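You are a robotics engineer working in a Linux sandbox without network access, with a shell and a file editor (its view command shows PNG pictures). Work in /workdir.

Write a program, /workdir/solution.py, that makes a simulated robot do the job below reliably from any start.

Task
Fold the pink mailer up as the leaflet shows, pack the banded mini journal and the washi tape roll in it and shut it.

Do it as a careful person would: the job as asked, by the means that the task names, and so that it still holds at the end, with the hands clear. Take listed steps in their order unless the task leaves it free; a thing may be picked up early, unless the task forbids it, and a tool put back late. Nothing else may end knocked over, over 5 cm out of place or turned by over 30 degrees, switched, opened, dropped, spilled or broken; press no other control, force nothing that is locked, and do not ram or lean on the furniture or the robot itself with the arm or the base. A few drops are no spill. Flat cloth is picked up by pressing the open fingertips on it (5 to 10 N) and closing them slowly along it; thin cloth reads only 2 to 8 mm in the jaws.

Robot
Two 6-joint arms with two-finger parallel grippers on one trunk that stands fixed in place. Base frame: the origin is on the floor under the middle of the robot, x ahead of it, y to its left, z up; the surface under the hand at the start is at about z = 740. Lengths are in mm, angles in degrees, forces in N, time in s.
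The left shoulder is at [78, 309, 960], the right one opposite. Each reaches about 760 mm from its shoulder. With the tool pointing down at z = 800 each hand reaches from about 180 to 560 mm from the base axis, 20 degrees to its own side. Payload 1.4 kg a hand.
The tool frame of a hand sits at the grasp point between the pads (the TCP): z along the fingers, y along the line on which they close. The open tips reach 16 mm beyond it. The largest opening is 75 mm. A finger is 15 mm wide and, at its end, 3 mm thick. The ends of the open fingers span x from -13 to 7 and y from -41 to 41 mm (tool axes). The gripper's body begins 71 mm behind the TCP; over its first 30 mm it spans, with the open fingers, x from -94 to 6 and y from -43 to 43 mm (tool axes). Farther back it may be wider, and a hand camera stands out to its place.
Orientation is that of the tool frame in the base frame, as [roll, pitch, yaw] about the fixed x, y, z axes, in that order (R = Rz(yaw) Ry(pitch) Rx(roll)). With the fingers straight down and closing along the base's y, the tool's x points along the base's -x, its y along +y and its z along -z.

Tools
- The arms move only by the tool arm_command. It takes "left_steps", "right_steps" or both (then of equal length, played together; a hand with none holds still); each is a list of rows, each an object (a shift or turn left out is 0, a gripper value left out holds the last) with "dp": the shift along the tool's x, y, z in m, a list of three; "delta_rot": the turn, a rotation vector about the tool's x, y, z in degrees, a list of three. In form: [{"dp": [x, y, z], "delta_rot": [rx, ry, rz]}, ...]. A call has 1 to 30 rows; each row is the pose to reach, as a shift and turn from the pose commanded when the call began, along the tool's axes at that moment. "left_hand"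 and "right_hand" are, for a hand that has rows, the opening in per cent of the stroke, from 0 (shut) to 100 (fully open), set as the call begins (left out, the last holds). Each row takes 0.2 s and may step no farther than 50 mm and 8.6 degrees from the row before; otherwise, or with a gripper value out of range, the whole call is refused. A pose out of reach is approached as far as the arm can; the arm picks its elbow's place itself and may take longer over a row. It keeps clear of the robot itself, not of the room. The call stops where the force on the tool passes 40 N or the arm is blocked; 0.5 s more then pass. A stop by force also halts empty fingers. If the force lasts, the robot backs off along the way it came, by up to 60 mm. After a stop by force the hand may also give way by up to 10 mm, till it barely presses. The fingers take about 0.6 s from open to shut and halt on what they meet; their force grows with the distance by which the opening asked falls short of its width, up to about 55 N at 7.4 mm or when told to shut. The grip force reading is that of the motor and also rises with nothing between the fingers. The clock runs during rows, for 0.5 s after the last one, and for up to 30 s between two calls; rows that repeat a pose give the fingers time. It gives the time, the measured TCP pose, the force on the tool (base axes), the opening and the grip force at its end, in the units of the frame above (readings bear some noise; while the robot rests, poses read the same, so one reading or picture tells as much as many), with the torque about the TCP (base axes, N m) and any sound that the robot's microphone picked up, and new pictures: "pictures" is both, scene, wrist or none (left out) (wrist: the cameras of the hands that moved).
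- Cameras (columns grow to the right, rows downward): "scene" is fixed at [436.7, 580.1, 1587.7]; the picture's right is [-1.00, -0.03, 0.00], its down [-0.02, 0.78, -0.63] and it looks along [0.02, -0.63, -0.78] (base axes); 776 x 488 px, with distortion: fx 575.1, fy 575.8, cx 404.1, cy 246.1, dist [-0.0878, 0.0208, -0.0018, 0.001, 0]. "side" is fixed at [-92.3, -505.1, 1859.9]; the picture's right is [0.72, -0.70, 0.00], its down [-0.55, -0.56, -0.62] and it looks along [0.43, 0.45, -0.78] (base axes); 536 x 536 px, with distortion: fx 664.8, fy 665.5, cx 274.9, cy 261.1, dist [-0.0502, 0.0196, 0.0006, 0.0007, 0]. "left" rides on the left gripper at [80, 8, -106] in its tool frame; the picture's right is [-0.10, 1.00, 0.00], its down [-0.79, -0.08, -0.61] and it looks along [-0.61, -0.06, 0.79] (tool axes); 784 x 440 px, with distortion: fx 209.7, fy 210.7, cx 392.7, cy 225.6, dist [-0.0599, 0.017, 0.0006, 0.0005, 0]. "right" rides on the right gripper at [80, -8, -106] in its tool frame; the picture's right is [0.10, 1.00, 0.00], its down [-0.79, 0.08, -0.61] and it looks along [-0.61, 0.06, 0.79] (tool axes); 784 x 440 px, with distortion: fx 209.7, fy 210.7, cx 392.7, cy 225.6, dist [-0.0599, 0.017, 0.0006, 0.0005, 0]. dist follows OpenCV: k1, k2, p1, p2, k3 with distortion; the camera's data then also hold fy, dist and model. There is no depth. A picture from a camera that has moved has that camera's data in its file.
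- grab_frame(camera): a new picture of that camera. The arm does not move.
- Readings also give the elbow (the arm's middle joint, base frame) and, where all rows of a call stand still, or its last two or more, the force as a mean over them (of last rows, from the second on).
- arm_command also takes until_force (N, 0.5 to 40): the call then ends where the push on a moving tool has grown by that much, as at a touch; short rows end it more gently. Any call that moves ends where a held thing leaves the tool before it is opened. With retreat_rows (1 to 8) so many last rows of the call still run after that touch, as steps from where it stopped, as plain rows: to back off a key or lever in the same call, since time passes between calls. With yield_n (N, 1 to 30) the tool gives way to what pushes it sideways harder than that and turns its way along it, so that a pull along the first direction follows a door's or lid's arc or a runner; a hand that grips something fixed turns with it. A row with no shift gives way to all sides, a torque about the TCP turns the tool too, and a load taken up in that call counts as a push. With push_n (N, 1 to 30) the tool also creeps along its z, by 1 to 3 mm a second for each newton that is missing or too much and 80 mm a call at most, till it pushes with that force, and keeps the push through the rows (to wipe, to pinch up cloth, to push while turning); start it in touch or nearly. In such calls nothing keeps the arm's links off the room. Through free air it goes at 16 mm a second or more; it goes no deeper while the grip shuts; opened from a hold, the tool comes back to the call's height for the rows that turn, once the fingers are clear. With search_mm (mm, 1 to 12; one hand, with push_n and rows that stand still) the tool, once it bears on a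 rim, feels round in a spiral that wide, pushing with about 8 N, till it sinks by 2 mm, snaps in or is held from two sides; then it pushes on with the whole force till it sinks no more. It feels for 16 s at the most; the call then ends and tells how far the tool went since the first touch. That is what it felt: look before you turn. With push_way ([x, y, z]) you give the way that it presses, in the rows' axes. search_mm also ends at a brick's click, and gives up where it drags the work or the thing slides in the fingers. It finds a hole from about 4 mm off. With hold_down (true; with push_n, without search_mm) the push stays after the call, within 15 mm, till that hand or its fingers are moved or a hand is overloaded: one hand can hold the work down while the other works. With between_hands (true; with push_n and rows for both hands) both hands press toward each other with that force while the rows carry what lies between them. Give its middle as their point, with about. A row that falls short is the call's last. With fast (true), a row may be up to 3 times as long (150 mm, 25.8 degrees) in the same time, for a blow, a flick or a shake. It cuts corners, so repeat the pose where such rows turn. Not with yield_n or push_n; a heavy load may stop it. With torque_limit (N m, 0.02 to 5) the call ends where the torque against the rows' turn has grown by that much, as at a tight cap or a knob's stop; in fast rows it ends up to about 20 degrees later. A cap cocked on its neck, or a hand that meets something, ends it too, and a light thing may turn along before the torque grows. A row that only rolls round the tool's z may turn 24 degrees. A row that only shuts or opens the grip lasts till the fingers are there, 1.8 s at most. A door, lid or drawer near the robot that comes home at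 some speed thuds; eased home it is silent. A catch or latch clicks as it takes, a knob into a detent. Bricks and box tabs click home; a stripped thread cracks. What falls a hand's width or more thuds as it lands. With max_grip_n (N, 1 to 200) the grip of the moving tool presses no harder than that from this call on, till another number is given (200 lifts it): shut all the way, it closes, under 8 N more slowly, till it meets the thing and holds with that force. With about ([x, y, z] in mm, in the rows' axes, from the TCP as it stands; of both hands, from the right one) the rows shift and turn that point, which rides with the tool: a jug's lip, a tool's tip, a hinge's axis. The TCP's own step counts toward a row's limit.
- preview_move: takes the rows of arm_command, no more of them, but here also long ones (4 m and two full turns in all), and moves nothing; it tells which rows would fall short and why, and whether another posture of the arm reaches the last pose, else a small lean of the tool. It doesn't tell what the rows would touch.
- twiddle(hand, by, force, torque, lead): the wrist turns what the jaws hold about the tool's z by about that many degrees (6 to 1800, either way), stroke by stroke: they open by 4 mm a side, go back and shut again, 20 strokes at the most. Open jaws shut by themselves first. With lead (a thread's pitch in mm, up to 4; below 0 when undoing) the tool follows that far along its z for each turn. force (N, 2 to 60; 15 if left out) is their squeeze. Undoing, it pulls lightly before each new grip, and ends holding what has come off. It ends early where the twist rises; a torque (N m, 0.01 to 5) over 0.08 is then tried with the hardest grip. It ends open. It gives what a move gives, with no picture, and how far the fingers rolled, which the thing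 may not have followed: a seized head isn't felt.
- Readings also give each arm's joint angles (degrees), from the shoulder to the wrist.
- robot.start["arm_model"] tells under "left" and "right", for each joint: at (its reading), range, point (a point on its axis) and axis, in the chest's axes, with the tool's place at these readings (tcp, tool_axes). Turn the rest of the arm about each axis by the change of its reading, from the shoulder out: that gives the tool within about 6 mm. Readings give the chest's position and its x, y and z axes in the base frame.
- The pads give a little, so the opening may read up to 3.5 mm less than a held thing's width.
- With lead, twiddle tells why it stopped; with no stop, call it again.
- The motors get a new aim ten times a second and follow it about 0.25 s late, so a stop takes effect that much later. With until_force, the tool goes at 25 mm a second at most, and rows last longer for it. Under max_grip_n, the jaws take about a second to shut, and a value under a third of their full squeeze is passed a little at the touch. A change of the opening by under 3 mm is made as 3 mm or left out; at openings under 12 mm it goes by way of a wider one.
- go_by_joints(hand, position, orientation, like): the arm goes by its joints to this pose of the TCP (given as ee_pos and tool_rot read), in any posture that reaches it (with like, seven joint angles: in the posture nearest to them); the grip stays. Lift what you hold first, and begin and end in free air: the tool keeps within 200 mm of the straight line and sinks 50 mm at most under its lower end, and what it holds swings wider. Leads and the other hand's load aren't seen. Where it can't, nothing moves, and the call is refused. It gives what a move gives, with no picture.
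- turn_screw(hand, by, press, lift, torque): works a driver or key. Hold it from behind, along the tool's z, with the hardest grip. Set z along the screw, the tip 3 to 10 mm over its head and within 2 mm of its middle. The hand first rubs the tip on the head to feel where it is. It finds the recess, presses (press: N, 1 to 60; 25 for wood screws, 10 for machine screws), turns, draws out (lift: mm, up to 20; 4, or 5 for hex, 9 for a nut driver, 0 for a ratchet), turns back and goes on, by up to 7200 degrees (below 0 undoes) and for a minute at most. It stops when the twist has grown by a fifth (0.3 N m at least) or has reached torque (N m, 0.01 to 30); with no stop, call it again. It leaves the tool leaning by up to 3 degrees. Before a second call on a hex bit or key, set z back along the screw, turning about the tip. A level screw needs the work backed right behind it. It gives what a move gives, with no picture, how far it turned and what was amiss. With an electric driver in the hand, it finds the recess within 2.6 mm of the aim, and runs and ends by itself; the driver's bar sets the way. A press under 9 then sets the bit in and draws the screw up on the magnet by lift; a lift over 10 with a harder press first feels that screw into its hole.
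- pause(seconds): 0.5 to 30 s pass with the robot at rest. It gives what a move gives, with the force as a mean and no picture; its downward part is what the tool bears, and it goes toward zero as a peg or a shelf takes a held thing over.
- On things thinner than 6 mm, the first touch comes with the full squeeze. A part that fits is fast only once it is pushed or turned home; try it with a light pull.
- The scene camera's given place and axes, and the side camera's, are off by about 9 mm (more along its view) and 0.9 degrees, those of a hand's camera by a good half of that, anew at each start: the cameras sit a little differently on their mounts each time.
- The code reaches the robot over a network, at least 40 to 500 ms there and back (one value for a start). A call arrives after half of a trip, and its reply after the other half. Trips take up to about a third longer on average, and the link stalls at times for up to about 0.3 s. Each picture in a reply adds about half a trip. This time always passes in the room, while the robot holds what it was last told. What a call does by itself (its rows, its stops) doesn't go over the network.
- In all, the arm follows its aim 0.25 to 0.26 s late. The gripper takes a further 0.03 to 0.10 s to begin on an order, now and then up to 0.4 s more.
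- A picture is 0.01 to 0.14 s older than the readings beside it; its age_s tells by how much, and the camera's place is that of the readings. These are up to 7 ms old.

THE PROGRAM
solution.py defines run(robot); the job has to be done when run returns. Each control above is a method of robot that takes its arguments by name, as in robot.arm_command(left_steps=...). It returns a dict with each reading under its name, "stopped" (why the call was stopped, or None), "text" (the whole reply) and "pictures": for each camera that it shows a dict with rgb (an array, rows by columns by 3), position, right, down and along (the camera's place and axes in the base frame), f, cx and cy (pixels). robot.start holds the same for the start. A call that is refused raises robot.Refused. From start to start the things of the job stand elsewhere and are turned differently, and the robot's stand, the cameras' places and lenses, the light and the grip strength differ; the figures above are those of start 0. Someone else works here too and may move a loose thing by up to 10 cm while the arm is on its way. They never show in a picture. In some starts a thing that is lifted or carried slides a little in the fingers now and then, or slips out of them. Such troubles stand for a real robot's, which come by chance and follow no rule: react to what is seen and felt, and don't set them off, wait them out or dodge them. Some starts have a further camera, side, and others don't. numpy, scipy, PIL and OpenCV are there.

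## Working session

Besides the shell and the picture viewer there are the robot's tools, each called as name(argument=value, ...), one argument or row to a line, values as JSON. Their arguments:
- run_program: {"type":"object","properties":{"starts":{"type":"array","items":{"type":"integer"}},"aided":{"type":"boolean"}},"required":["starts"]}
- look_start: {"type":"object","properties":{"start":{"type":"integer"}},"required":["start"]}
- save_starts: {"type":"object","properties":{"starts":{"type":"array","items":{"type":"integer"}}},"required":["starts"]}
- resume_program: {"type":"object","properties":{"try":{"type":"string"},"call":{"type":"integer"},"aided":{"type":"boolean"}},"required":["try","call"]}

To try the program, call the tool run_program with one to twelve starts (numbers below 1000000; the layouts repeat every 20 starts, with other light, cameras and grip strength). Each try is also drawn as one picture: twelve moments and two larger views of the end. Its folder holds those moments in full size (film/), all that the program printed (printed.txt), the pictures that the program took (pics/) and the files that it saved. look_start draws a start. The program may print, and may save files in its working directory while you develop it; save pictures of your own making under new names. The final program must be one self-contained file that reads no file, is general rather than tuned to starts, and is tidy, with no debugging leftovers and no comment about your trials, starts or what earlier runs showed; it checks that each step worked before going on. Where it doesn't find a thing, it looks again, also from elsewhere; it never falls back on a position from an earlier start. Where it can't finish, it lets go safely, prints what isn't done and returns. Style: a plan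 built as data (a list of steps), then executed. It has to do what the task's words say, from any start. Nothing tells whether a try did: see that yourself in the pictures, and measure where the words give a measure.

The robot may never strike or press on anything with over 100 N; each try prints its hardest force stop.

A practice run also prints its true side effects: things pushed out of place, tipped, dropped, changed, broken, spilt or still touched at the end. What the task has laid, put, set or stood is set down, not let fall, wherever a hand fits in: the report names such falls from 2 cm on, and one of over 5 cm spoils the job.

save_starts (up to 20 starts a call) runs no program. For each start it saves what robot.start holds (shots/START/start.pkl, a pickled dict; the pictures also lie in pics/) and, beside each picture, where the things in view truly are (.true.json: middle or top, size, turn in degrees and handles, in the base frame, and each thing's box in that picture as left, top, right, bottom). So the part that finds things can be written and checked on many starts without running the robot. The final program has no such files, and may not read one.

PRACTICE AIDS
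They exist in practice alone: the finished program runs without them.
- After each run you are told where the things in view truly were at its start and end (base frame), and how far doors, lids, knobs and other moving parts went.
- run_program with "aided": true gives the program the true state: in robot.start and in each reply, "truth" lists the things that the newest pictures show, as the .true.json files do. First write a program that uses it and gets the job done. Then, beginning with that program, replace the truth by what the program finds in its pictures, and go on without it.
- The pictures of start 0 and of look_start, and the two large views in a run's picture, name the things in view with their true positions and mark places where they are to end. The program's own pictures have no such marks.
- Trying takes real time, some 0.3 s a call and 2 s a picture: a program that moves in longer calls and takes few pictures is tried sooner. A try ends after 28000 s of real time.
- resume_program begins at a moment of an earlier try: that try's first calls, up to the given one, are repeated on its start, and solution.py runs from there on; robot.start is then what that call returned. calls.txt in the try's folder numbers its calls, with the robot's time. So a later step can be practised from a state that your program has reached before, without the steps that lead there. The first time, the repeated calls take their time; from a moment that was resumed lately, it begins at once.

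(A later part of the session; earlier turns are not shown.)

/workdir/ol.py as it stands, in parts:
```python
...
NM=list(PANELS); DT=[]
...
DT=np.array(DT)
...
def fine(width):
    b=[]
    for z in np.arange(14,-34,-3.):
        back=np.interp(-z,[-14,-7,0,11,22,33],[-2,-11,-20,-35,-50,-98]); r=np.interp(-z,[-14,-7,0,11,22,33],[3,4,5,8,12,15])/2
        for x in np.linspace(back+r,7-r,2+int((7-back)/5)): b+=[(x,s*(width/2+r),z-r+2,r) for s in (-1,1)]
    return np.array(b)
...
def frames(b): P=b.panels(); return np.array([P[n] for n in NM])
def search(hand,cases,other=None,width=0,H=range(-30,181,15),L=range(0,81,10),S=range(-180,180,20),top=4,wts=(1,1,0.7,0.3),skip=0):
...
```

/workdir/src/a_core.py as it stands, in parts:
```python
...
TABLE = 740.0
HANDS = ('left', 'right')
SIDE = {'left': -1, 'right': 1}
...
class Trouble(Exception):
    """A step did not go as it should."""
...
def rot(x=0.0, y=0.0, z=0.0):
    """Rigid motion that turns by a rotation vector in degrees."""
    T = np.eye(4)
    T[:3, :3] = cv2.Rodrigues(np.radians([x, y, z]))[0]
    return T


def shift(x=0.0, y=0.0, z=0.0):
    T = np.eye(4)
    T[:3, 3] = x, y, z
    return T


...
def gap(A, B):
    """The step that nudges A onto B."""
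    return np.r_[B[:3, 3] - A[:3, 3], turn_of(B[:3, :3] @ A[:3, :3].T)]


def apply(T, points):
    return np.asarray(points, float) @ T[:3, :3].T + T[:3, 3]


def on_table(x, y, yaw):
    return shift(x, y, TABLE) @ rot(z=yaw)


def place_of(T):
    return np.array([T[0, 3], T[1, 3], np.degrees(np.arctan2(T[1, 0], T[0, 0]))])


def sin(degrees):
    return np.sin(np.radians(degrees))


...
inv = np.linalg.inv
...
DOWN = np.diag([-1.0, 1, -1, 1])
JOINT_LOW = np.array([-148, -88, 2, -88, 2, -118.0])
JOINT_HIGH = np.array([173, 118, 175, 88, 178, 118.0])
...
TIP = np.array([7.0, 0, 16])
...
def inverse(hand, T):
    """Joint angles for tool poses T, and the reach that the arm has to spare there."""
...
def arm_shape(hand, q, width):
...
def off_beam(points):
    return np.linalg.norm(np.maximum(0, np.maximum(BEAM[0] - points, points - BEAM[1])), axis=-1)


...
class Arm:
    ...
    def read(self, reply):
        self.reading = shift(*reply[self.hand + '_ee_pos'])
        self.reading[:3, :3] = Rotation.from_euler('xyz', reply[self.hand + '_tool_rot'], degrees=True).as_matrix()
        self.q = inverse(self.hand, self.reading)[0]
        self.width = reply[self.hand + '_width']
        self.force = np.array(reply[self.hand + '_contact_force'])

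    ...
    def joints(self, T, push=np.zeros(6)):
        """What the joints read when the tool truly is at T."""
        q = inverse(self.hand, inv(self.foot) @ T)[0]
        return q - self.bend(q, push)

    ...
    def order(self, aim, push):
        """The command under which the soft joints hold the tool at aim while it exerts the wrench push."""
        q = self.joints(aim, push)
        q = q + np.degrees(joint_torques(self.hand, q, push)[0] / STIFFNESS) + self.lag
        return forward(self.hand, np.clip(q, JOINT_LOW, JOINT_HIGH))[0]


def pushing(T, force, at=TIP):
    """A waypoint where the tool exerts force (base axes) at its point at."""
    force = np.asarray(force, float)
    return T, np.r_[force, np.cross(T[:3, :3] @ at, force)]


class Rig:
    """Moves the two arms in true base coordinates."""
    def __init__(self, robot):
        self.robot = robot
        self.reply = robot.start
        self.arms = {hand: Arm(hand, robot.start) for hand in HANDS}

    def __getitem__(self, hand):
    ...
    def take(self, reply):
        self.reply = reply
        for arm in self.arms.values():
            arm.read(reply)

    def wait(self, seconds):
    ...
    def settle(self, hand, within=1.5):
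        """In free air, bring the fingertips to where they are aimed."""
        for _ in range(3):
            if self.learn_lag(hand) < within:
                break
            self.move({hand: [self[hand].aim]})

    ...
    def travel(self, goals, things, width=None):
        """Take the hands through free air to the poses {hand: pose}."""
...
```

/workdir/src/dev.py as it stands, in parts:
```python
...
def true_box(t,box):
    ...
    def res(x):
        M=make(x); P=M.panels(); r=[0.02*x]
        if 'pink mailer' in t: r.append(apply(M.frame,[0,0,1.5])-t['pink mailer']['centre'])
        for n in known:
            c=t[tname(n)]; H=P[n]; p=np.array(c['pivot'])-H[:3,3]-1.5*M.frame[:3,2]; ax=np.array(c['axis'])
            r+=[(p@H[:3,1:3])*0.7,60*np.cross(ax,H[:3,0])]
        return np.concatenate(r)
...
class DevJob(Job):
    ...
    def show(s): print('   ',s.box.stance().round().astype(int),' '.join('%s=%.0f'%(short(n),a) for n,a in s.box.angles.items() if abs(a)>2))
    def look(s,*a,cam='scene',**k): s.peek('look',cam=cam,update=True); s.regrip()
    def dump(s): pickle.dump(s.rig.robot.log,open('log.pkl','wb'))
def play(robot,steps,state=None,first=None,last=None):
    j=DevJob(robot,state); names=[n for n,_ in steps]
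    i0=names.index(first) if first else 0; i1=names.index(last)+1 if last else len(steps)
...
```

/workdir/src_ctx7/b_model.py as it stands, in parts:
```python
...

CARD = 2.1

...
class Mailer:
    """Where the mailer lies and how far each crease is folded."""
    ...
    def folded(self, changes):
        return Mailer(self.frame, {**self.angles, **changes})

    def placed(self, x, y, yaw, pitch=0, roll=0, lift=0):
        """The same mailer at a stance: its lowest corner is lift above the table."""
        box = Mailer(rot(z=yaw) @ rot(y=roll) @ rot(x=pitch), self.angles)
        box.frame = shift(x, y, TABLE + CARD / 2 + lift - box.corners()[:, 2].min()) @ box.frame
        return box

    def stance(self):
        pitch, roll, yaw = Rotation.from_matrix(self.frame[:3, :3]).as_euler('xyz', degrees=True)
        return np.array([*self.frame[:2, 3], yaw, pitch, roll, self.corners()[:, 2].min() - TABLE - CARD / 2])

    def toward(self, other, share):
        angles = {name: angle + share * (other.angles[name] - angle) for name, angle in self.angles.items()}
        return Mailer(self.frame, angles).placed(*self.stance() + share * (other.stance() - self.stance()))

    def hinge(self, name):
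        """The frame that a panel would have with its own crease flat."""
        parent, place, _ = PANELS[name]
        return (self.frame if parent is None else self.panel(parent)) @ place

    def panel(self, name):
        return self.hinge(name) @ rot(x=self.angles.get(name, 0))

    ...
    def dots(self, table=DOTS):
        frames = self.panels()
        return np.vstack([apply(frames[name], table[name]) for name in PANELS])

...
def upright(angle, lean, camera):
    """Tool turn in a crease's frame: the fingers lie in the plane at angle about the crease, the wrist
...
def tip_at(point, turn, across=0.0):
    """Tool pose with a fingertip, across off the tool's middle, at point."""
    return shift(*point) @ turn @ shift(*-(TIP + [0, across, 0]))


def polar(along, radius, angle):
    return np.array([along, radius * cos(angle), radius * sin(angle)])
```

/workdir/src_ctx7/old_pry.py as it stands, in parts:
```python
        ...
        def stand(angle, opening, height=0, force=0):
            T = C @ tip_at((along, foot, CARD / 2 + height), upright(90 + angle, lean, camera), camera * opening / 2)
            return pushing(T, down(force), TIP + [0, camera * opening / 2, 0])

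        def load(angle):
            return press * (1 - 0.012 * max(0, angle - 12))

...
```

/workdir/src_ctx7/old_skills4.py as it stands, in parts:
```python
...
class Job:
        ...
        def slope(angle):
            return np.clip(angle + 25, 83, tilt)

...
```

```bash
cd /workdir; cp -r src src_ctx9; sed -i 's/^CARD = 2.1/CARD = 3.0/' src/b_model.py; sed -i 's/^BEAM = .*/BEAM = np.array([[-100, -400, 800], [172, 400, 895]])/' src/a_core.py
cat > src/d_skills.py <<'EOF'


# ---------------------------------------------------------------- handling the card

TRAIL = 100
WALL = 57.9


def leaning(hand, heading, lean, spin=0):
    """Tool turn in the mailer's frame: the wrist leans to the front (heading 0) or to the hand's own side (90);
    the camera is on that side, turned further by spin."""
    return rot(z=heading * SIDE[hand]) @ rot(x=lean) @ rot(z=90 + spin * SIDE[hand]) @ DOWN


def back_off(T, distance):
    return T @ shift(z=-distance)


def down(force):
    return np.array([0, 0, -force])


def flap_grip(side, lean=18, ahead=25, depth=20):
    """A grip on a side's inner wall, ahead of its middle, with the camera to the front."""
    return side + ' inner', tip_at((SIDE[side] * ahead, 56.9 - depth, 0), upright(0, lean, SIDE[side]))


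def ear_grip(side, wall, lean, height=32, depth=20):
    """A grip on an ear, from its free end, with the camera toward the wall's foot."""
    top = SIDE[side] * (1 if wall == 'front' else -1)
    return '%s %s ear' % (side, wall), tip_at((top * height, 48 - depth, 0), upright(0, -lean, -top))


def wing_grip(side):
    """A grip on a wing, from above, with the camera over the lid."""
    top = -SIDE[side]
    return side + ' wing', tip_at((top * 64, 34, 0), upright(0, 97, top))


LID_GRIP = 'lid', tip_at((-55, 78, 0), upright(0, -32, 1))
TUCK_GRIP = 'flap', tip_at((-25, 32, 0), upright(0, 0, -1))


class SideFlap:
    """Tool poses at a side flap, given in its cross-section: outward and upward from the foot of its outer wall."""

    def __init__(self, box, side):
        self.side, self.frame = SIDE[side], box.hinge(side + ' outer')

    def jaws(self, tip, slope, width, force=(0, 0), ahead=16, lean=31):
        """The inner fingertip at tip, the fingers rising from it at slope."""
        pad = TIP + [0, self.side * width / 2, 0]
        turn = upright(slope, np.interp(slope, [25, 60], [8, lean]), self.side)
        return pushing(self.frame @ tip_at((self.side * ahead, *tip), turn, pad[1]), self.frame[:3, :3] @ (0, *force), pad)

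    def astride(self, outer, top, inner, inside, outside, force=0, aside=0):
        """A fingertip on the inner wall and one on the outer, so far from their top, with the creases at these angles."""
        knee = polar(0, WALL, outer) + polar(0, 6.9, outer + top)
        a = (knee + polar(0, inside, outer + top + inner) + polar(0, 1.5, outer + top + inner - 90))[1:]
        span = (polar(0, WALL - outside, outer) + polar(0, 1.5, outer - 90))[1:] - a
        width = np.linalg.norm(span)
        return self.jaws(a + (aside, 0), 90 + np.degrees(np.arctan2(*span[::-1])), width, polar(0, force, outer + 90)[1:]), width


class Job:
    def __init__(self, robot):
        self.rig = Rig(robot)
        self.box = None
        self.grips = {}

    def require(self, condition, complaint):
        if not condition:
            raise Trouble(complaint)

    def reach(self, hand, pose, width=None):
        self.rig.travel({hand: pose}, self.box.dots(), width)

    def go(self, hand, *waypoints, **options):
        return self.rig.move({hand: list(waypoints)}, **options)

    def level(self):
        return on_table(*place_of(self.box.frame))

    def park(self, hand):
        s = SIDE[hand]
        self.reach(hand, self.level() @ tip_at((190 * s, -20, 150), rot(y=10 * s) @ rot(z=90) @ DOWN))

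    def regrip(self):
        """Note anew how the hands hold the mailer, as it is now known to stand."""
        self.grips = {hand: (name, inv(self.box.panel(name)) @ self.rig[hand].pose) for hand, (name, _) in self.grips.items()}

    def bring(self, *goals, press=0, speed=110, spin=30):
        """Take the mailer through these states with the hands that hold it."""
        paths = {hand: [] for hand in self.grips}
        for goal in goals:
            ends = [gap(self.box.panel(name) @ grip, goal.panel(name) @ grip) for name, grip in self.grips.values()]
            count = 1 + int(max(max(np.linalg.norm(step[:3]) / 40, np.linalg.norm(step[3:]) / 11) for step in ends))
            for share in np.linspace(0, 1, count + 1)[1:]:
                state = self.box.toward(goal, share)
                for hand, (name, grip) in self.grips.items():
                    paths[hand].append(pushing(state.panel(name) @ grip, down(press)))
            self.box = goal
        self.require(self.rig.move(paths, speed=speed, spin=spin), 'an arm was stopped with the mailer in its hand')
        for hand in self.grips:
            self.require(self.rig[hand].width > 1, 'the card slipped out of the %s hand' % hand)

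    def bite(self, hand, name, grip, width, skew=0, run_up=45):
        """Come in along a panel, or askew to it, and close the jaws on it."""
        def poses():
            bitten = self.box.folded({name: self.box.angles[name] + skew})
            T = bitten.panel(name) @ grip
            return bitten, T, shift(*self.box.panel(name)[:3, 2] * -37 * sin(skew)) @ T

        self.reach(hand, back_off(poses()[2], run_up), width)
        self.look(hand)
        bitten, T, opened = poses()
        self.go(hand, back_off(opened, run_up))
        self.rig.settle(hand)
        self.go(hand, opened, speed=50)
        self.peek('in', hand)  #dev
        self.go(hand, opened, T, width=0, max_grip_n=200, dwell=3, speed=40)
        self.box, self.grips[hand] = bitten, (name, grip)
        self.peek('bitten', hand)  #dev
        self.require(self.rig[hand].width > 1, 'the %s hand missed the %s' % (hand, name))

    def let_go(self, hand, width=30, distance=45):
        T = self.rig[hand].aim
        self.go(hand, T, T, back_off(T, distance), width=width, speed=70)
        self.grips.pop(hand, None)

    def pin(self, hand, point, turn, force, brace=(0, 0)):
        """Hold the mailer down with the shut fingers."""
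        def pose(height):
            return self.level() @ shift(z=height) @ tip_at(point, turn)

        self.reach(hand, pose(45), 0)
        self.look(hand)
        self.go(hand, pose(10), speed=70)
        self.rig.settle(hand, 1.5)
        self.go(hand, pose(-2), self.bearing_down(hand, pose(0), force, brace), speed=14)
        self.peek('pinned', hand)  #dev

    def bearing_down(self, hand, T, force, brace=(0, 0)):
        """A waypoint that presses down; far out, where the arm is soft, it leans outward a little."""
        outward = T[:3, 3] - [60, -300 * SIDE[hand], T[2, 3]]
        for slant in np.arange(0, 0.21, 0.04):
            push = self.level()[:3, :3] @ (*brace, -force) + outward / np.linalg.norm(outward) * slant * force
            trail = np.linalg.norm(gap(T, self.rig[hand].order(*pushing(T, push)))[:3])
            if trail < TRAIL:
                break
        return pushing(T, push * min(1, TRAIL / trail))

    def unpin(self, hand):
        T = self.rig[hand].aim
        self.go(hand, shift(z=3) @ T, back_off(shift(z=25) @ T, 45), speed=70)

    def pin_floor(self, hand, x, y, heading=45, force=17):
        self.pin(hand, (x, y, CARD), leaning(hand, heading, 35), force, (-3 * SIDE[hand], 0))

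    def pin_wall(self, hand, y=-20):
        self.pin(hand, (SIDE[hand] * 82, y, WALL + CARD), leaning(hand, 75, 35, -40), 14)

    def scoop(self, hand, lean=18, width=44, ahead=25):
        """Take hold of a flat side flap: one pad bears against its edge, lifts it and slides in under it."""
        s, radius = SIDE[hand], 60.4

        def finger(point, force=(0, 0, 0), slope=83, width=width):
            C = Mailer(self.level()).hinge(hand + ' inner') @ shift(y=-3.5)
            pad = TIP - [0, s * width / 2, 0]
            turn = rot(z=-s * np.interp(slope, [55, 75], [0, 12])) @ upright(slope, lean, s)
            return pushing(C @ tip_at(point, turn, pad[1]), C[:3, :3] @ force, pad)

        def bearing(angle, slope, sunk, thrust, width=width):
            spring = 1.2 + 130 * np.radians(min(angle, 11 + 0.45 * angle)) / radius
            force = polar(0, spring if thrust else 1, angle + 90) - polar(0, thrust, angle)
            return finger(polar(s * ahead, radius, angle) - polar(0, sunk, slope), force, slope, width)

        edge = polar(s * ahead, radius, 0) - (0, 0, 2.5)
        self.reach(hand, finger(edge + (0, 6, 37))[0], width)
        self.look(hand)
        self.go(hand, finger(edge + (0, 6, 10)), speed=50)
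        self.rig.settle(hand, 1)
        self.go(hand, finger(edge + (0, 6, -1)), finger(edge + (0, 6, 0), down(4)),
                finger(edge, (0, -4.4, -4)), finger(edge, (0, -11, -4)), speed=14)
        free = self.rig[hand].lag.copy()
        self.go(hand, bearing(9, 83, 2, 8), bearing(18, 80, 2, 8), bearing(26, 72, 2, 8), speed=40)
        for row in ((30, 56, 4, 7), (36, 48, 12, 5), (44, 48, 20, 2), (50, 52, 22, 0)):
            self.rig.learn_lag(hand, 0.5)
            self.go(hand, bearing(*row), speed=50)
        self.peek('scooped', hand)  #dev
        self.rig.learn_lag(hand, 0.7)
        self.go(hand, bearing(50, 52, 22, 0, 22), width=22)
        self.box = self.box.folded({hand + ' top': 26, hand + ' inner': 26})
        name, grip = self.grips[hand] = flap_grip(hand, lean, ahead)
        self.go(hand, self.box.panel(name) @ grip, width=0, max_grip_n=200, dwell=3)
        self.rig[hand].lag = free
        self.require(self.rig[hand].width > 1, 'the %s flap did not lift' % hand)

    def lead_flap(self, hand, *rows, speed=50):
        """Lead the side flap in the hand through rows of its three angles, a thrust along its outer wall and a lift."""
        name, grip = self.grips[hand]
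        path = []
        for outer, top, inner, thrust, lift in rows:
            self.box = self.box.folded({hand + ' outer': outer, hand + ' top': top, hand + ' inner': inner})
            T = self.box.panel(name) @ grip
            force = self.box.panel(hand + ' outer')[:3, :3] @ (0, -thrust, lift)
            path.append(pushing(T, force, apply(inv(T), self.box.panel(name)[:3, 3])))
        self.require(self.go(hand, *path, speed=speed), 'the %s arm was stopped at the side flap' % hand)

    def break_top(self, hand):
        """Of the two creases at a side wall's top, make the outer one give way: the thrust adds to its load."""
        self.lead_flap(hand, (0, 26, 24, 0, -4), (0, 30, 24, 6, -4), (0, 40, 22, 10, -4), speed=40)
        self.lead_flap(hand, *[(0, top, inner, 10, -4) for top, inner in ((52, 18), (64, 14), (76, 11), (88, 8), (94, 6))])
        self.rig.wait(10)
        self.peek('top', hand)  #dev
        self.lead_flap(hand, (0, 82, 8, 0, -1), (0, 52, 6, 0, 0))

    def lift_wall(self, hand):
        """Lift a side's outer wall by its flap, so that a finger fits under it."""
        self.lead_flap(hand, (2, 60, 8, 0, 1), (12, 60, 8, 0, 4), (26, 55, 8, 0, 4), (44, 45, 6, 0, 3))
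        self.peek('lifted', hand)  #dev
        self.lead_flap(hand, (24, 46, 9, 0, 0))
        self.let_go(hand)

    def stand_wall(self, hand):
        """Push a side's outer wall upright with the shut fingers."""
        def finger(angle, force=0, aside=0):
            tip = (polar(0, 47, angle) + polar(0, 5, angle - 90))[1:] + (aside, 0)
            return SideFlap(self.box, hand).jaws(tip, np.interp(angle, [20, 90], [28, 55]), 0, polar(0, force, angle + 90)[1:], 12)

        start = self.box.angles[hand + ' outer'] - 3
        self.reach(hand, back_off(finger(start, aside=25)[0], 30), 0)
        self.go(hand, finger(start, aside=25), speed=60)
        self.rig.settle(hand)
        free = self.rig[hand].lag.copy()
        for rows in (((start, 0), (30, 3), (45, 4), (60, 4)), ((75, 3), (89, 3))):
            self.go(hand, *[finger(max(angle, start), force) for angle, force in rows], speed=50)
            self.rig.learn_lag(hand, 0.6)
        self.go(hand, finger(89, 3))
        self.rig.wait(10)
        self.peek('stood', hand)  #dev
        self.rig[hand].lag = free
        self.go(hand, finger(70), finger(50), finger(40, aside=25), speed=60)
        self.box = self.box.folded({hand + ' outer': 51})

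    def poke_ear(self, hand, wall, goal):
        """Sweep an ear round its upright crease with the shut fingers."""
        s, t, name = SIDE[hand], 1 if wall == 'back' else -1, '%s %s ear' % (hand, wall)
        turns = {'back': ((95, 40, 30), (42, 42, 42), (-97, -80, -85)), 'front': ((78, 80, 105), (44, 42, 35), (5 * s - 5, -35, -75))}[wall]
        arm = self.rig[hand]

        def finger(angle, radius=33, force=0):
            C = self.box.hinge(name)
            point = apply(C, polar(-s * t * 12, radius, angle) - polar(0, 5, angle + 90))
            point[2] = max(point[2], TABLE + 12)
            turn = rot(z=place_of(self.box.frame)[2]) @ leaning(hand, *[np.interp(angle, [20, 115, 165], pair) for pair in turns])
            return pushing(tip_at(point, turn) @ shift(x=4), C[:3, :3] @ polar(0, force, angle + 90))

        self.reach(hand, back_off(finger(-40, 50)[0], 40), 0)
        self.look(hand)
        self.go(hand, finger(-40, 50), speed=60)
        self.rig.settle(hand, 2)
        free = arm.lag.copy()
        for angle in (0, 20, 40, 60, 85, 110, goal - 10, goal):
            self.go(hand, finger(angle, force=1.5), speed=60)
            self.rig.learn_lag(hand, 0.6)
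        self.peek('poked', hand)  #dev
        self.rig.wait(15)
        arm.lag = free
        self.go(hand, *[finger(a) for a in (120, 100, 85, 65)], finger(50, 45), back_off(finger(45, 55)[0], 40), speed=70)
        self.box = self.box.folded({name: 82})

    def steady_back(self, place):
        """Take the lid with the left hand and hold the back wall upright, and the mailer down, by it."""
        hand, (name, grip) = 'left', LID_GRIP
        straight = self.box.folded({'back': 88, 'lid': 0})
        T = straight.panel(name) @ grip
        opened = shift(*apply(self.box.panel(name) @ grip, TIP - [0, 0, 30]) - apply(T, TIP - [0, 0, 30])) @ T
        self.reach(hand, back_off(opened, 60), 62)
        self.rig.settle(hand, 2)
        self.go(hand, opened, speed=60)
        self.go(hand, opened, pushing(T, down(2)), width=0, max_grip_n=200, dwell=3, speed=60)
        self.require(self.rig[hand].width > 1, 'the left hand missed the lid')
        self.box, self.grips[hand] = straight, LID_GRIP
        self.look()
        self.bring(self.box.folded({'back': 89, 'lid': 9}).placed(*place), press=-1, speed=60)
        self.bring(self.box, press=7)

    def right_front(self):
        """Push the front wall upright; it stays close to that."""
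        def finger(angle, force=0, off=4):
            P = self.box.folded({'front': angle}).panel('front')
            turn = rot(z=place_of(self.box.frame)[2]) @ leaning('right', 45, 25, 50)
            return pushing(tip_at(apply(P, (-45, 45, -off)), turn), P[:3, 2] * force)

        start = self.box.angles['front']
        self.reach('right', finger(start, off=20)[0], 0)
        self.rig.settle('right', 2)
        self.go('right', finger(85, 0.5), finger(96, 0.5), speed=25, dwell=2)
        self.peek('front', 'right')  #dev
        self.go('right', finger(start, off=20), speed=20)
        self.box = self.box.folded({'front': 85})

    def roll_wall(self, hand):
        """With a finger on either side, roll a side's inner wall over the ears and squeeze it till its tab is in the slot."""
        flap, arm = SideFlap(self.box, hand), self.rig[hand]
        (ready, _), width = flap.astride(55, 70, 14, 42, 20, aside=45)
        self.reach(hand, ready, width)
        self.rig.settle(hand)
        free = arm.lag.copy()
        for rows in ([(55, 70, 14, 42, 20, 1, 20), (57, 70, 14, 42, 20, 1), (70, 70, 14, 42, 20, 1)],
                     [(80, 70, 14, 42, 20, 1), (86, 70, 16, 41, 20, 1)]):
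            self.go(hand, *[flap.astride(*row)[0] for row in rows], speed=50)
            self.rig.learn_lag(hand, 0.5)
        self.peek('up', hand)  #dev
        for row in ((82, 20, 42, 26), (90, 32, 42, 32), (92, 48, 42, 37), (92, 64, 42, 40)):
            pose, width = flap.astride(89, *row, 1)
            self.go(hand, pose, speed=30, width=width, max_grip_n=200, dwell=2)
            self.rig.learn_lag(hand, 0.4)
        self.peek('over', hand)  #dev
        arm.lag = free
        self.go(hand, flap.jaws((-31, 11), 90, 33), width=33, speed=25, dwell=1)
        self.rig.learn_lag(hand, 0.6)
        self.box = self.box.folded({hand + ' outer': 90, hand + ' top': 76, hand + ' inner': 103, hand + ' front ear': 90, hand + ' back ear': 90})
        for width, force in ((22, 0), (6, 0), (11, 0), (8, 6)):
            self.go(hand, flap.jaws((-3.5 - max(width, 9) / 2, 9), 91, max(width, 9), (0, -force)), width=width, speed=15, dwell=4)
            self.peek('w%d' % width, hand)  #dev
        self.require(arm.width < 12, 'the %s wall did not close on its ears' % hand)
        arm.lag = free
        self.go(hand, flap.jaws((-8, 12), 91, 9), speed=30)
        self.go(hand, flap.jaws((-14, 14), 90, 22), flap.jaws((-14, 72), 90, 22, ahead=28), width=22, speed=50)

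    def click_wall(self, hand):
        """Press on a side wall's top till its tab clicks home."""
        def finger(height, force=0):
            return SideFlap(self.box, hand).jaws((-6, height), 90, 0, (0, -force), ahead=26)

        self.rig.settle(hand)
        self.go(hand, finger(70), width=0, speed=40, dwell=2)
        self.rig.settle(hand, 0.7)
        clicks = self.rig.clicks
        self.go(hand, finger(61), finger(60, 3), speed=14)
        for force in (6, 8, 11):
            self.go(hand, finger(60, force), speed=14, dwell=2)
            self.peek('%dN' % force, hand)  #dev
            if self.rig.clicks > clicks:
                break
        self.go(hand, finger(62), back_off(finger(66)[0], 30), speed=40)
        self.require(self.rig.clicks > clicks, 'the %s tab did not click' % hand)
        self.box = self.box.folded({hand + ' top': 88, hand + ' inner': 91, 'front': 88})

    def twist_wall(self, wall, stance, rest):
        """With an ear in the right hand, bend its wall far over; the left hand turns the rest of the mailer against it."""
        ear = 'right %s ear' % wall
        self.bring(self.box.folded({wall: 160, ear: -8}).placed(*stance))
        self.peek('twisted', 'right')  #dev
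        self.rig.wait(22)
        self.bring(*[self.box.folded({wall: 86, ear: 0}).placed(*place) for place in rest])
        self.let_go('right')
EOF
python3 - <<'EOF'
import re
p='/workdir/src/a_core.py'; s=open(p).read()
s=s.replace("""        self.reply = robot.start
        self.arms""","""        self.reply = robot.start
        self.clicks = 0
        self.arms""")
s=s.replace("""        self.reply = reply
        for arm in self.arms.values():
            arm.read(reply)""","""        self.reply = reply
        self.clicks += sum(line.count('click') for line in reply['text'].splitlines() if line.startswith('heard'))
        for arm in self.arms.values():
            arm.read(reply)""")
open(p,'w').write(s)
p='/workdir/src/dev.py'; s=open(p).read()
s=s.replace("p=np.array(c['pivot'])-H[:3,3]-1.5*M.frame[:3,2]","p=np.array(c['pivot'])-H[:3,3]+[0,0,0.3]").replace("-t['pink mailer']['centre'])","-t['pink mailer']['centre']-[0,0,0.3])")
s=s.replace("def look(s,*a,cam='scene',**k): s.peek('look',cam=cam,update=True); s.regrip()","""def look(s,*a,cam='scene',**k):
        s.peek('look',cam=cam,update=True); st=s.box.stance()
        if np.abs(st[3:]).max()<1.6: s.box=s.box.placed(*st[:3])
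        s.regrip()""")
open(p,'w').write(s)
EOF
cat > plan.py <<'EOF'
def s_hold1(j): j.pin_floor('right',10,-10,force=15)
def s_scoop1(j): j.scoop('left'); j.break_top('left'); j.unpin('right'); j.park('right')
def s_back(j):
    j.bring(j.box.placed(360,220,-98,35)); j.look()
    j.bite('right',*ear_grip('right','back',20),55,18)
    j.twist_wall('back',(357,130,-98,5,-7,86),[(360,220,-98,35)])
def s_front(j):
    j.bring(j.box.placed(365,222,-80,0,0,15),j.box.placed(368,225,-62,-33)); j.look()
    j.bite('right',*ear_grip('right','front',40),55,8)
    j.twist_wall('front',(340,115,-101,20,5,115),[(375,205,-90,0,0,30),(375,205,-90)])
def s_hold2(j): j.let_go('left'); j.look(); j.pin_floor('left',-30,-21)
def s_rbe(j): j.poke_ear('right','back',146)
def s_rfe(j): j.poke_ear('right','front',135)
def s_scoop2(j): j.scoop('right'); j.break_top('right'); j.lift_wall('right')
def s_stand(j): j.stand_wall('right')
def s_lid(j): j.unpin('left'); j.look(); j.steady_back((378,200,-88))
def s_fr(j): j.right_front()
def s_roll(j): j.roll_wall('right')
def s_click(j): j.click_wall('right')
def s_move(j):
    j.park('right'); B=j.box.folded({'lid':2}); j.bring(B.placed(385,130,-90),press=-1); j.let_go('left',40,70)
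def s_hold3(j): j.pin_floor('right',25,-15,60)
def s_lbe(j): j.poke_ear('left','back',146)
def s_lfe(j): j.poke_ear('left','front',140)
def s_lift(j): j.bite('left',*flap_grip('left'),30); j.lift_wall('left')
def s_stand2(j): j.stand_wall('left')
def s_hold4(j): j.unpin('right'); j.pin_wall('right')
def s_roll2(j): j.roll_wall('left')
def s_click2(j): j.click_wall('left')
STEPS=[(n[2:],f) for n,f in list(globals().items()) if n.startswith('s_')]
EOF
cat > dry.py <<'EOF'
"""kinematic dry run: python3 dry.py plan.py [first [last]]"""
import sys
exec(open('/workdir/ol.py').read())
class Fake:
    def __init__(s):
        s.start={'text':'','stopped':None}
        for h,p in (('left',[285,430,1004]),('right',[378,-224,952])): s.start.update({h+'_ee_pos':p,h+'_tool_rot':[180,0,180],h+'_width':75,h+'_contact_force':[0,0,0]})
class DryRig(Rig):
    def wait(s,t): s.time+=t
    def learn_lag(s,h,gain=0): return 0
    def move(s,paths,speed=100,spin=30,dwell=0,width=None,**o):
        n=max(map(len,paths.values())); rows=s.rows({h:p+p[-1:]*(n-len(p)) for h,p in paths.items()},speed,spin); F=frames(s.job.box)
        n=len(next(iter(rows.values()))); s.time+=0.2*(n+dwell)+0.9; s.calls+=1; fn=[f.function for f in __import__('inspect').stack()[1:5] if f.function not in ('go','travel','<lambda>')][0]
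        for k in range(n):
            for h,r in rows.items():
                a=s[h]; a.command,a.aim,a.push=r[k]; a.q=a.joints(a.aim,a.push)
                if width is not None: a.width=width
            if k%2 and k<n-1: continue
            sh={h:arm_shape(h,inverse(h,s[h].command)[0],s[h].width) for h in HANDS}
            s.note('apart',(np.linalg.norm(sh['left'][:,None,:3]-sh['right'][:,:3],axis=2)-sh['right'][:,3]-sh['left'][:,3:]).min(),fn)
            for h in rows:
                a=s[h]; q,sp=inverse(h,a.aim); qc=inverse(h,a.order(a.aim,a.push))[0]; m=np.minimum(np.minimum(q,qc)-JOINT_LOW,JOINT_HIGH-np.maximum(q,qc))
                s.note(h[0]+'J',m.min(),'J%d %s'%(m.argmin()+1,fn)); s.note(h[0]+'reach',sp,fn); s.note('beam',(off_beam(sh[h][:,:3])-sh[h][:,3]).min(),h[0]+' '+fn)
                c=np.vstack([arm_shape(h,q,a.width),np.c_[apply(a.aim,fine(a.width)[:,:3]),fine(a.width)[:,3]]]); c=c[np.linalg.norm(c[:,:3]-apply(a.aim,TIP),axis=1)>30+a.width/2]
                s.note('table',(c[:,2]-c[:,3]-TABLE).min(),h[0]+' '+fn)
                if fn not in ('bring','lead_flap') and not (h in s.job.grips):
                    d=[(dist(F[i:i+1],c[:,:3],i)-c[:,3]).min() if not (fn in SKIP and any(w in NM[i] for w in SKIP[fn]) and (h in NM[i] or ' ' not in NM[i])) else 99 for i in range(len(NM))]
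                    s.note(h[0]+'box',min(d),NM[int(np.argmin(d))]+' '+fn)
        return True
    def note(s,k,v,w):
        if k not in s.m or v<s.m[k][0]: s.m[k]=(v,w)
SKIP={'poke_ear':['ear'],'scoop':['inner','top'],'stand_wall':['outer','inner','top'],'roll_wall':['outer','inner','top'],'tuck':['lid','flap','wing']}
def dist(F,P,i=None):
    L=np.einsum('kji,knj->kni',F[:,:3,:3],P[None]-F[:,None,:3,3]); c=np.clip(np.round(L[...,:2]+200),0,399).astype(int)
    return np.hypot(DT[(np.arange(len(F)) if i is None else np.array([i]))[:,None],c[...,1],c[...,0]],L[...,2]).min(0)-1.5
class DryJob(Job):
    def __init__(s,place):
        s.rig=DryRig(Fake()); s.rig.job=s; s.rig.time=0; s.rig.calls=0; s.rig.m={}; s.box=Mailer(on_table(*place)); s.grips={}
    def require(s,*a): pass
    def peek(s,*a,**k): pass
    def look(s,*a,**k): pass
LIM={'apart':15,'lJ':6,'rJ':6,'lreach':12,'rreach':12,'beam':6,'table':4,'lbox':5,'rbox':5}
def dry(steps,place=(390,70,-108),first=None,last=None,j=None,quiet=False):
    j=j or DryJob(place); on=first is None
    for n,f in steps:
        j.rig.m={}; on|=n==first
        try: f(j)
        except Trouble as e: print(n,'TROUBLE',e); break
        if on and not quiet: print('%-8s %4.0fs'%(n,j.rig.time),'; '.join('%s %.0f (%s)'%(k,v,w) for k,(v,w) in j.rig.m.items() if v<LIM[k]))
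        if n==last: break
    return j
if __name__=='__main__':
    exec(open(sys.argv[1]).read()); j=dry(STEPS,(390,70,-108),*sys.argv[2:]); print(j.rig.calls,'calls')
EOF
time python3 dry.py plan.py
```

```text
hold1       8s 
scoop1     51s 
back       97s rbox -2 (right wing bite)
front     141s beam 4 (l bring)
hold2     152s lbox -4 (front pin)
rbe       189s apart 13 (poke_ear)
rfe       225s rbox -15 (right wing poke_ear)
scoop2    270s 
stand     293s 
lid       311s lJ 5 (J4 reach); lbox -5 (left wing steady_back)
fr        322s 
roll      355s rbox -8 (lid roll_wall)
click     367s rbox -1 (flap click_wall)
move      373s 
hold3     383s rbox 3 (front pin)
lbe       418s lJ 3 (J4 reach); lbox -5 (left inner poke_ear)
lfe       452s lbox -16 (left wing poke_ear)
lift      467s lbox -1 (left inner bite)
stand2    490s 
  route lack -1 [ 23.5  60.5  95.3 180.3] [ -3.8 100.7  95.2 226.8]
hold4     500s rbox -7 (lid pin)
roll2     526s lbox -8 (left wing roll_wall)
click2    537s beam 1 (l click_wall)
176 calls
real	0m16.867s
user	0m16.460s
sys	0m0.195s
```

```bash
cd /workdir; python3 - <<'EOF'
s=open('dry.py').read()
s=s.replace("NM[int(np.argmin(d))]+' '+fn)","NM[int(np.argmin(d))]+' '+fn+' at %s w%.0f'%(apply(inv(s.job.box.frame)@a.aim,TIP).round().astype(int),a.width))")
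open('dry.py','w').write(s)
EOF
python3 dry.py plan.py rfe | grep box
cat > o3.py <<'EOF'
exec(open('/workdir/ol.py').read())
for h,place,extra,other in (('left',(385,130,-90),{'back':88,'front':88,'left top':52,'left inner':6,'left back ear':82,'right outer':90,'right top':90,'right inner':90,'right front ear':90,'right back ear':90},('right',(25,-15,3),(60,35,0))),
                      ('right',(375,205,-90),{'back':79,'front':80,'left top':52,'left inner':6,'right back ear':82},('left',(-30,-21,3),(45,35,0)))):
    B=Mailer(on_table(*place)).folded(extra); s=SIDE[h]; o=other[0]
    T=B.frame@tip_at(other[1],leaning(o,*other[2])); ob=arm_shape(o,inverse(o,T)[0],0)
    for angs in ((-40,0,30),(60,90),(115,140)):
        cases=[]
        for a in angs:
            b=B.folded({h+' front ear':max(a,0)}); C=b.hinge(h+' front ear'); p=apply(C,polar(s*12,33 if a>=0 else 50,a)-polar(0,5,a+90)); cases.append((b,p))
        print(h,angs); search(h,cases,ob,0,H=range(15,121,15),L=range(20,61,10),S=range(-120,121,20),top=3,skip=14)
EOF
python3 o3.py
```

```text
rfe       225s rbox -15 (right wing poke_ear at [ 67 -29  14] w0)
lid       311s lJ 5 (J4 reach); lbox -5 (left wing steady_back at [-55  56 137] w0)
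roll      355s rbox -8 (lid roll_wall at [ 66 -16  44] w53)
click     367s rbox -1 (flap click_wall at [ 82 -26  72] w0)
hold3     383s rbox 3 (front pin at [ 25 -15  -1] w0)
lbe       418s lJ 3 (J4 reach); lbox -5 (left inner poke_ear at [-109   18   14] w0)
lfe       452s lbox -16 (left wing poke_ear at [-75 -24  13] w0)
lift      467s lbox -1 (left inner bite at [-170  -25   38] w0)
hold4     500s rbox -7 (lid pin at [ 82 -20  57] w0)
roll2     526s lbox -8 (left wing roll_wall at [-84 -16  58] w57)
left (-40, 0, 30)
  3.4 (15, 20, -120) [ 3.8 14.7  4.9 28.2]
  3.2 (60, 30, 60) [ 3.6 19.2  4.6 63. ]
  2.7 (45, 20, 80) [ 3.2 17.8  3.8 48.7]
left (60, 90)
  5.8 (30, 60, -40) [ 5.8 10.   9.1 93.8]
  5.4 (30, 50, -60) [ 6.4 20.6  7.7 93.9]
  5.3 (30, 40, -60) [ 5.3 21.2 11.  80.8]
left (115, 140)
  2.1 (60, 50, -40) [ 2.1 21.5 17.5 50.3]
  2.1 (45, 30, -80) [ 2.1 19.4 18.8 54.9]
  1.4 (75, 50, -20) [ 1.4 22.3 34.4 20.6]
right (-40, 0, 30)
  0.6 (90, 60, 80) [  0.6   9.2   3.5 134.4]
  0.2 (75, 50, 40) [ 0.2 14.2  3.4 90.7]
  -0.3 (90, 50, 80) [ -0.3  10.3   2.4 134. ]
right (60, 90)
  8.3 (45, 40, -100) [ 8.3 19.1 13.9 96.8]
  8.1 (45, 50, -100) [ 10.   17.6  11.6 106.6]
  8.0 (60, 60, -100) [  8.2  15.   11.4 106.6]
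right (115, 140)
  8.1 (75, 40, -120) [ 8.1 16.  21.4 81.6]
  7.6 (75, 30, -120) [ 7.6 18.1 22.7 71.4]
  6.8 (75, 60, -40) [ 6.8 13.3 24.2 62.6]
```

```bash
cd /workdir; cat >> ol.py <<'EOF'
def margins(hand,T,F,width=0,other=None,skip=14,push=None):
    q,sp=inverse(hand,T); b=arm_shape(hand,q,width); f=fine(width); f[:,:3]=apply(T,f[:,:3]); c=np.vstack([b,f]); c=c[np.linalg.norm(c[:,:3]-apply(T,TIP),axis=1)>skip]
    far=np.linalg.norm(c[:,:3]-apply(T,TIP),axis=1); need=np.clip((far-10)/60,0.15,1)
    r=[((dist(F,c[:,:3])-c[:,3])/need).min(),((c[:,2]-c[:,3]-TABLE)/need).min(),min((q-JOINT_LOW).min(),(JOINT_HIGH-q).min())*1.2,sp/2,(off_beam(b[:,:3])-b[:,3]).min()*0.7]
    r.append(99 if other is None else (np.linalg.norm(b[:,None,:3]-other[:,:3],axis=2)-other[:,3]-b[:,3:]).min()*0.4)
    return np.array(r)
def optimise(f,starts,step,n=250,cap=14,seed=0):
    rng=np.random.default_rng(seed); out=[]
    def sc(x): r=f(x); return -np.log(np.exp(-np.minimum(r,cap+10)/3).sum())*3,r
    for x in starts:
        x=np.array(x,float); v,r=sc(x)
        for k in range(n):
            y=x+rng.normal(size=len(x))*step*(rng.random(len(x))<0.45)*(1-0.75*k/n); w,q=sc(y)
            if w>v: x,v,r=y,w,q
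        out.append((v,x,r))
    for v,x,r in sorted(out,key=lambda o:-o[0]): print('  %.1f'%v,x.round().astype(int),r.reshape(-1,6).min(0) if r.size%6==0 else r)
def arm_at(h,T,w=0): return arm_shape(h,inverse(h,T)[0],w)
EOF
cat > o3.py <<'EOF'
import sys
exec(open('/workdir/ol.py').read())
RS={'right outer':90,'right top':90,'right inner':90,'right front ear':90,'right back ear':90}
h=sys.argv[1]
place,extra,other={'left':((400,130,-90),{'back':88,'front':88,'left top':52,'left inner':6,**RS},('right',(25,-10,3),(70,35,0))),
                      'right':((375,205,-90),{'back':78,'front':80,'left top':52,'left inner':6},('left',(-30,-21,3),(45,35,0)))}[h]
for wall in ('back','front'):
    B=Mailer(on_table(*place)).folded(extra); s=SIDE[h]; o=other[0]; t=1 if wall=='back' else -1
    if wall=='front': B=B.folded({h+' back ear':82})
    ob=arm_at(o,B.frame@tip_at(other[1],leaning(o,*other[2]))); name='%s %s ear'%(h,wall); cases=[]
    for a in (-40,0,30,60,90,115,145):
        b=B.folded({name:max(a,0)}); p=apply(b.hinge(name),polar(-s*t*12,33 if a>=0 else 50,a)-polar(0,5,a+90)); p[2]=max(p[2],752); cases.append((a,frames(b),p))
    def f(x):
        X=x.reshape(3,3); r=[margins(h,tip_at(p,rot(z=place[2])@leaning(h,*[np.interp(a,[0,75,145],c) for c in X]))@shift(x=4),F,0,ob) for a,F,p in cases]
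        return np.array(r).ravel()-np.abs(np.diff(X,axis=1)).sum()/100
    print(h,wall); optimise(f,[(95,60,30,42,42,42,-97,-87,-83),(80,60,60,40,40,40,-120,-120,-120),(95,60,40,45,45,45,60,60,60)] if wall=='back' else [(78,55,75,44,42,35,0,-90,-115),(30,30,45,30,45,35,-110,-70,-80),(60,60,60,35,35,35,70,70,70)],np.array([10,10,10,5,5,5,14,14,14]),300)
EOF
(python3 o3.py left > /tmp/l.txt &  python3 o3.py right > /tmp/r.txt; wait); cat /tmp/l.txt /tmp/r.txt
```

```text
left back
  0.1 [ 104   53   35   35   33   48 -102  -83  -72] [ 5.3 31.3 15.1  7.9 66.5 18.5]
  -1.9 [ 110   72   32   31   37   42 -127  -88  -80] [ 2.4 18.4 10.5  5.  72.4 16.4]
  -24.4 [60 73 87 33 39 37 36 59 43] [-22.5  56.8 -13.2  93.1  95.3   3.9]
left front
  -1.0 [ 10  22  63  29  48  48 -92  -7 -76] [  1.6  25.1   6.6 132.2  11.2  24.3]
  -1.8 [  63   27   72   53   55   23   35  -25 -124] [  1.1   4.   12.1 110.   10.2  15.5]
  -23.4 [37 81 50 35 36 37 54 58 60] [-22.5  55.1 -12.  144.6   8.7   8.6]
right back
  3.0 [104  62  47  66  52  41 -91 -95 -97] [ 5.1  9.7 23.6  7.3 58.5 17.9]
  2.4 [ 104   70   63   67   42   39  -87  -93 -120] [ 4.4  8.9 14.6  8.5 69.2 17. ]
  -24.8 [92 67 49 55 38 48 76 62 59] [-21.6  33.3  -2.7  69.5  49.3   3.7]
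right front
  -4.4 [  71   50   78   54   57   28   33    2 -134] [-1.1  2.3 10.6 62.9  1.  19.4]
  -11.7 [  37   58   62   41   38   38 -105  -92  -87] [-8.9 23.9 -7.6 77.2 -8.1 27.6]
  -22.2 [71 64 59 36 43 20 87 85 86] [-21.   39.8  25.6  44.2  -5.9  10. ]
```

```bash
cd /workdir; cat > o3.py <<'EOF'
import sys
exec(open('/workdir/ol.py').read())
RS={'right outer':90,'right top':90,'right inner':90,'right front ear':90,'right back ear':90}
h='left'; wall=sys.argv[1]
place,extra,other=((385,130,-90),{'back':88,'front':88,'left top':52,'left inner':6,**RS},('right',(25,-10,3),(70,35,0)))
B=Mailer(on_table(*place)).folded(extra); s=SIDE[h]; o=other[0]; t=1 if wall=='back' else -1
if wall=='front': B=B.folded({h+' back ear':82})
ob=arm_at(o,B.frame@tip_at(other[1],leaning(o,*other[2]))); name='%s %s ear'%(h,wall); cases=[]
for a in (-30,0,30,60,90,115,145):
    b=B.folded({name:max(a,0)}); p=apply(b.hinge(name),polar(-s*t*30,33 if a>=0 else 45,a)-polar(0,5,a+90)); cases.append((a,frames(b),p))
def f(x):
    X=x.reshape(3,3); r=[margins(h,tip_at(p,rot(z=place[2])@leaning(h,*[np.interp(a,[0,75,145],c) for c in X]))@shift(x=4),F,0,ob) for a,F,p in cases]
    return np.array(r).ravel()-np.abs(np.diff(X,axis=1)).sum()/100
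print(h,wall); optimise(f,[(95,60,30,42,42,42,-97,-87,-83),(90,60,30,30,30,30,-100,-100,-100),(110,60,20,50,50,50,-100,-60,-40)] if wall=='back' else [(40,55,75,40,40,35,-70,-70,-70),(30,30,45,30,45,35,-110,-70,-80),(60,60,90,55,55,55,-20,-30,-30)],np.array([10,10,10,5,5,5,14,14,14]),350)
EOF
(python3 o3.py back > /tmp/l.txt &  python3 o3.py front > /tmp/r.txt; wait); cat /tmp/l.txt /tmp/r.txt
```

```text
left back
  6.6 [ 109   47   24   35   42   45 -107  -77  -80] [11.  46.3 12.9 12.4 54.9 14.9]
  6.1 [ 108   47   28   36   42   48 -102  -75  -79] [ 9.5 48.1 13.6 13.1 51.4 17.8]
  5.8 [ 106   59   36   40   39   45 -105  -88  -87] [ 9.7 44.  12.5 12.5 61.9 19.2]
left front
  7.0 [-13  13  75  22  37  59 -76 -68 -42] [ 11.1  28.9  14.6 128.3  22.8  15.7]
  6.4 [ 65  54  81  57  58  56  24 -11 -24] [ 11.1  13.4  16.1 124.7  13.9  13. ]
  5.9 [  6  31  67  21  25  44 -94 -68 -90] [  9.1  52.7  14.9 132.6  27.2  20.3]
```

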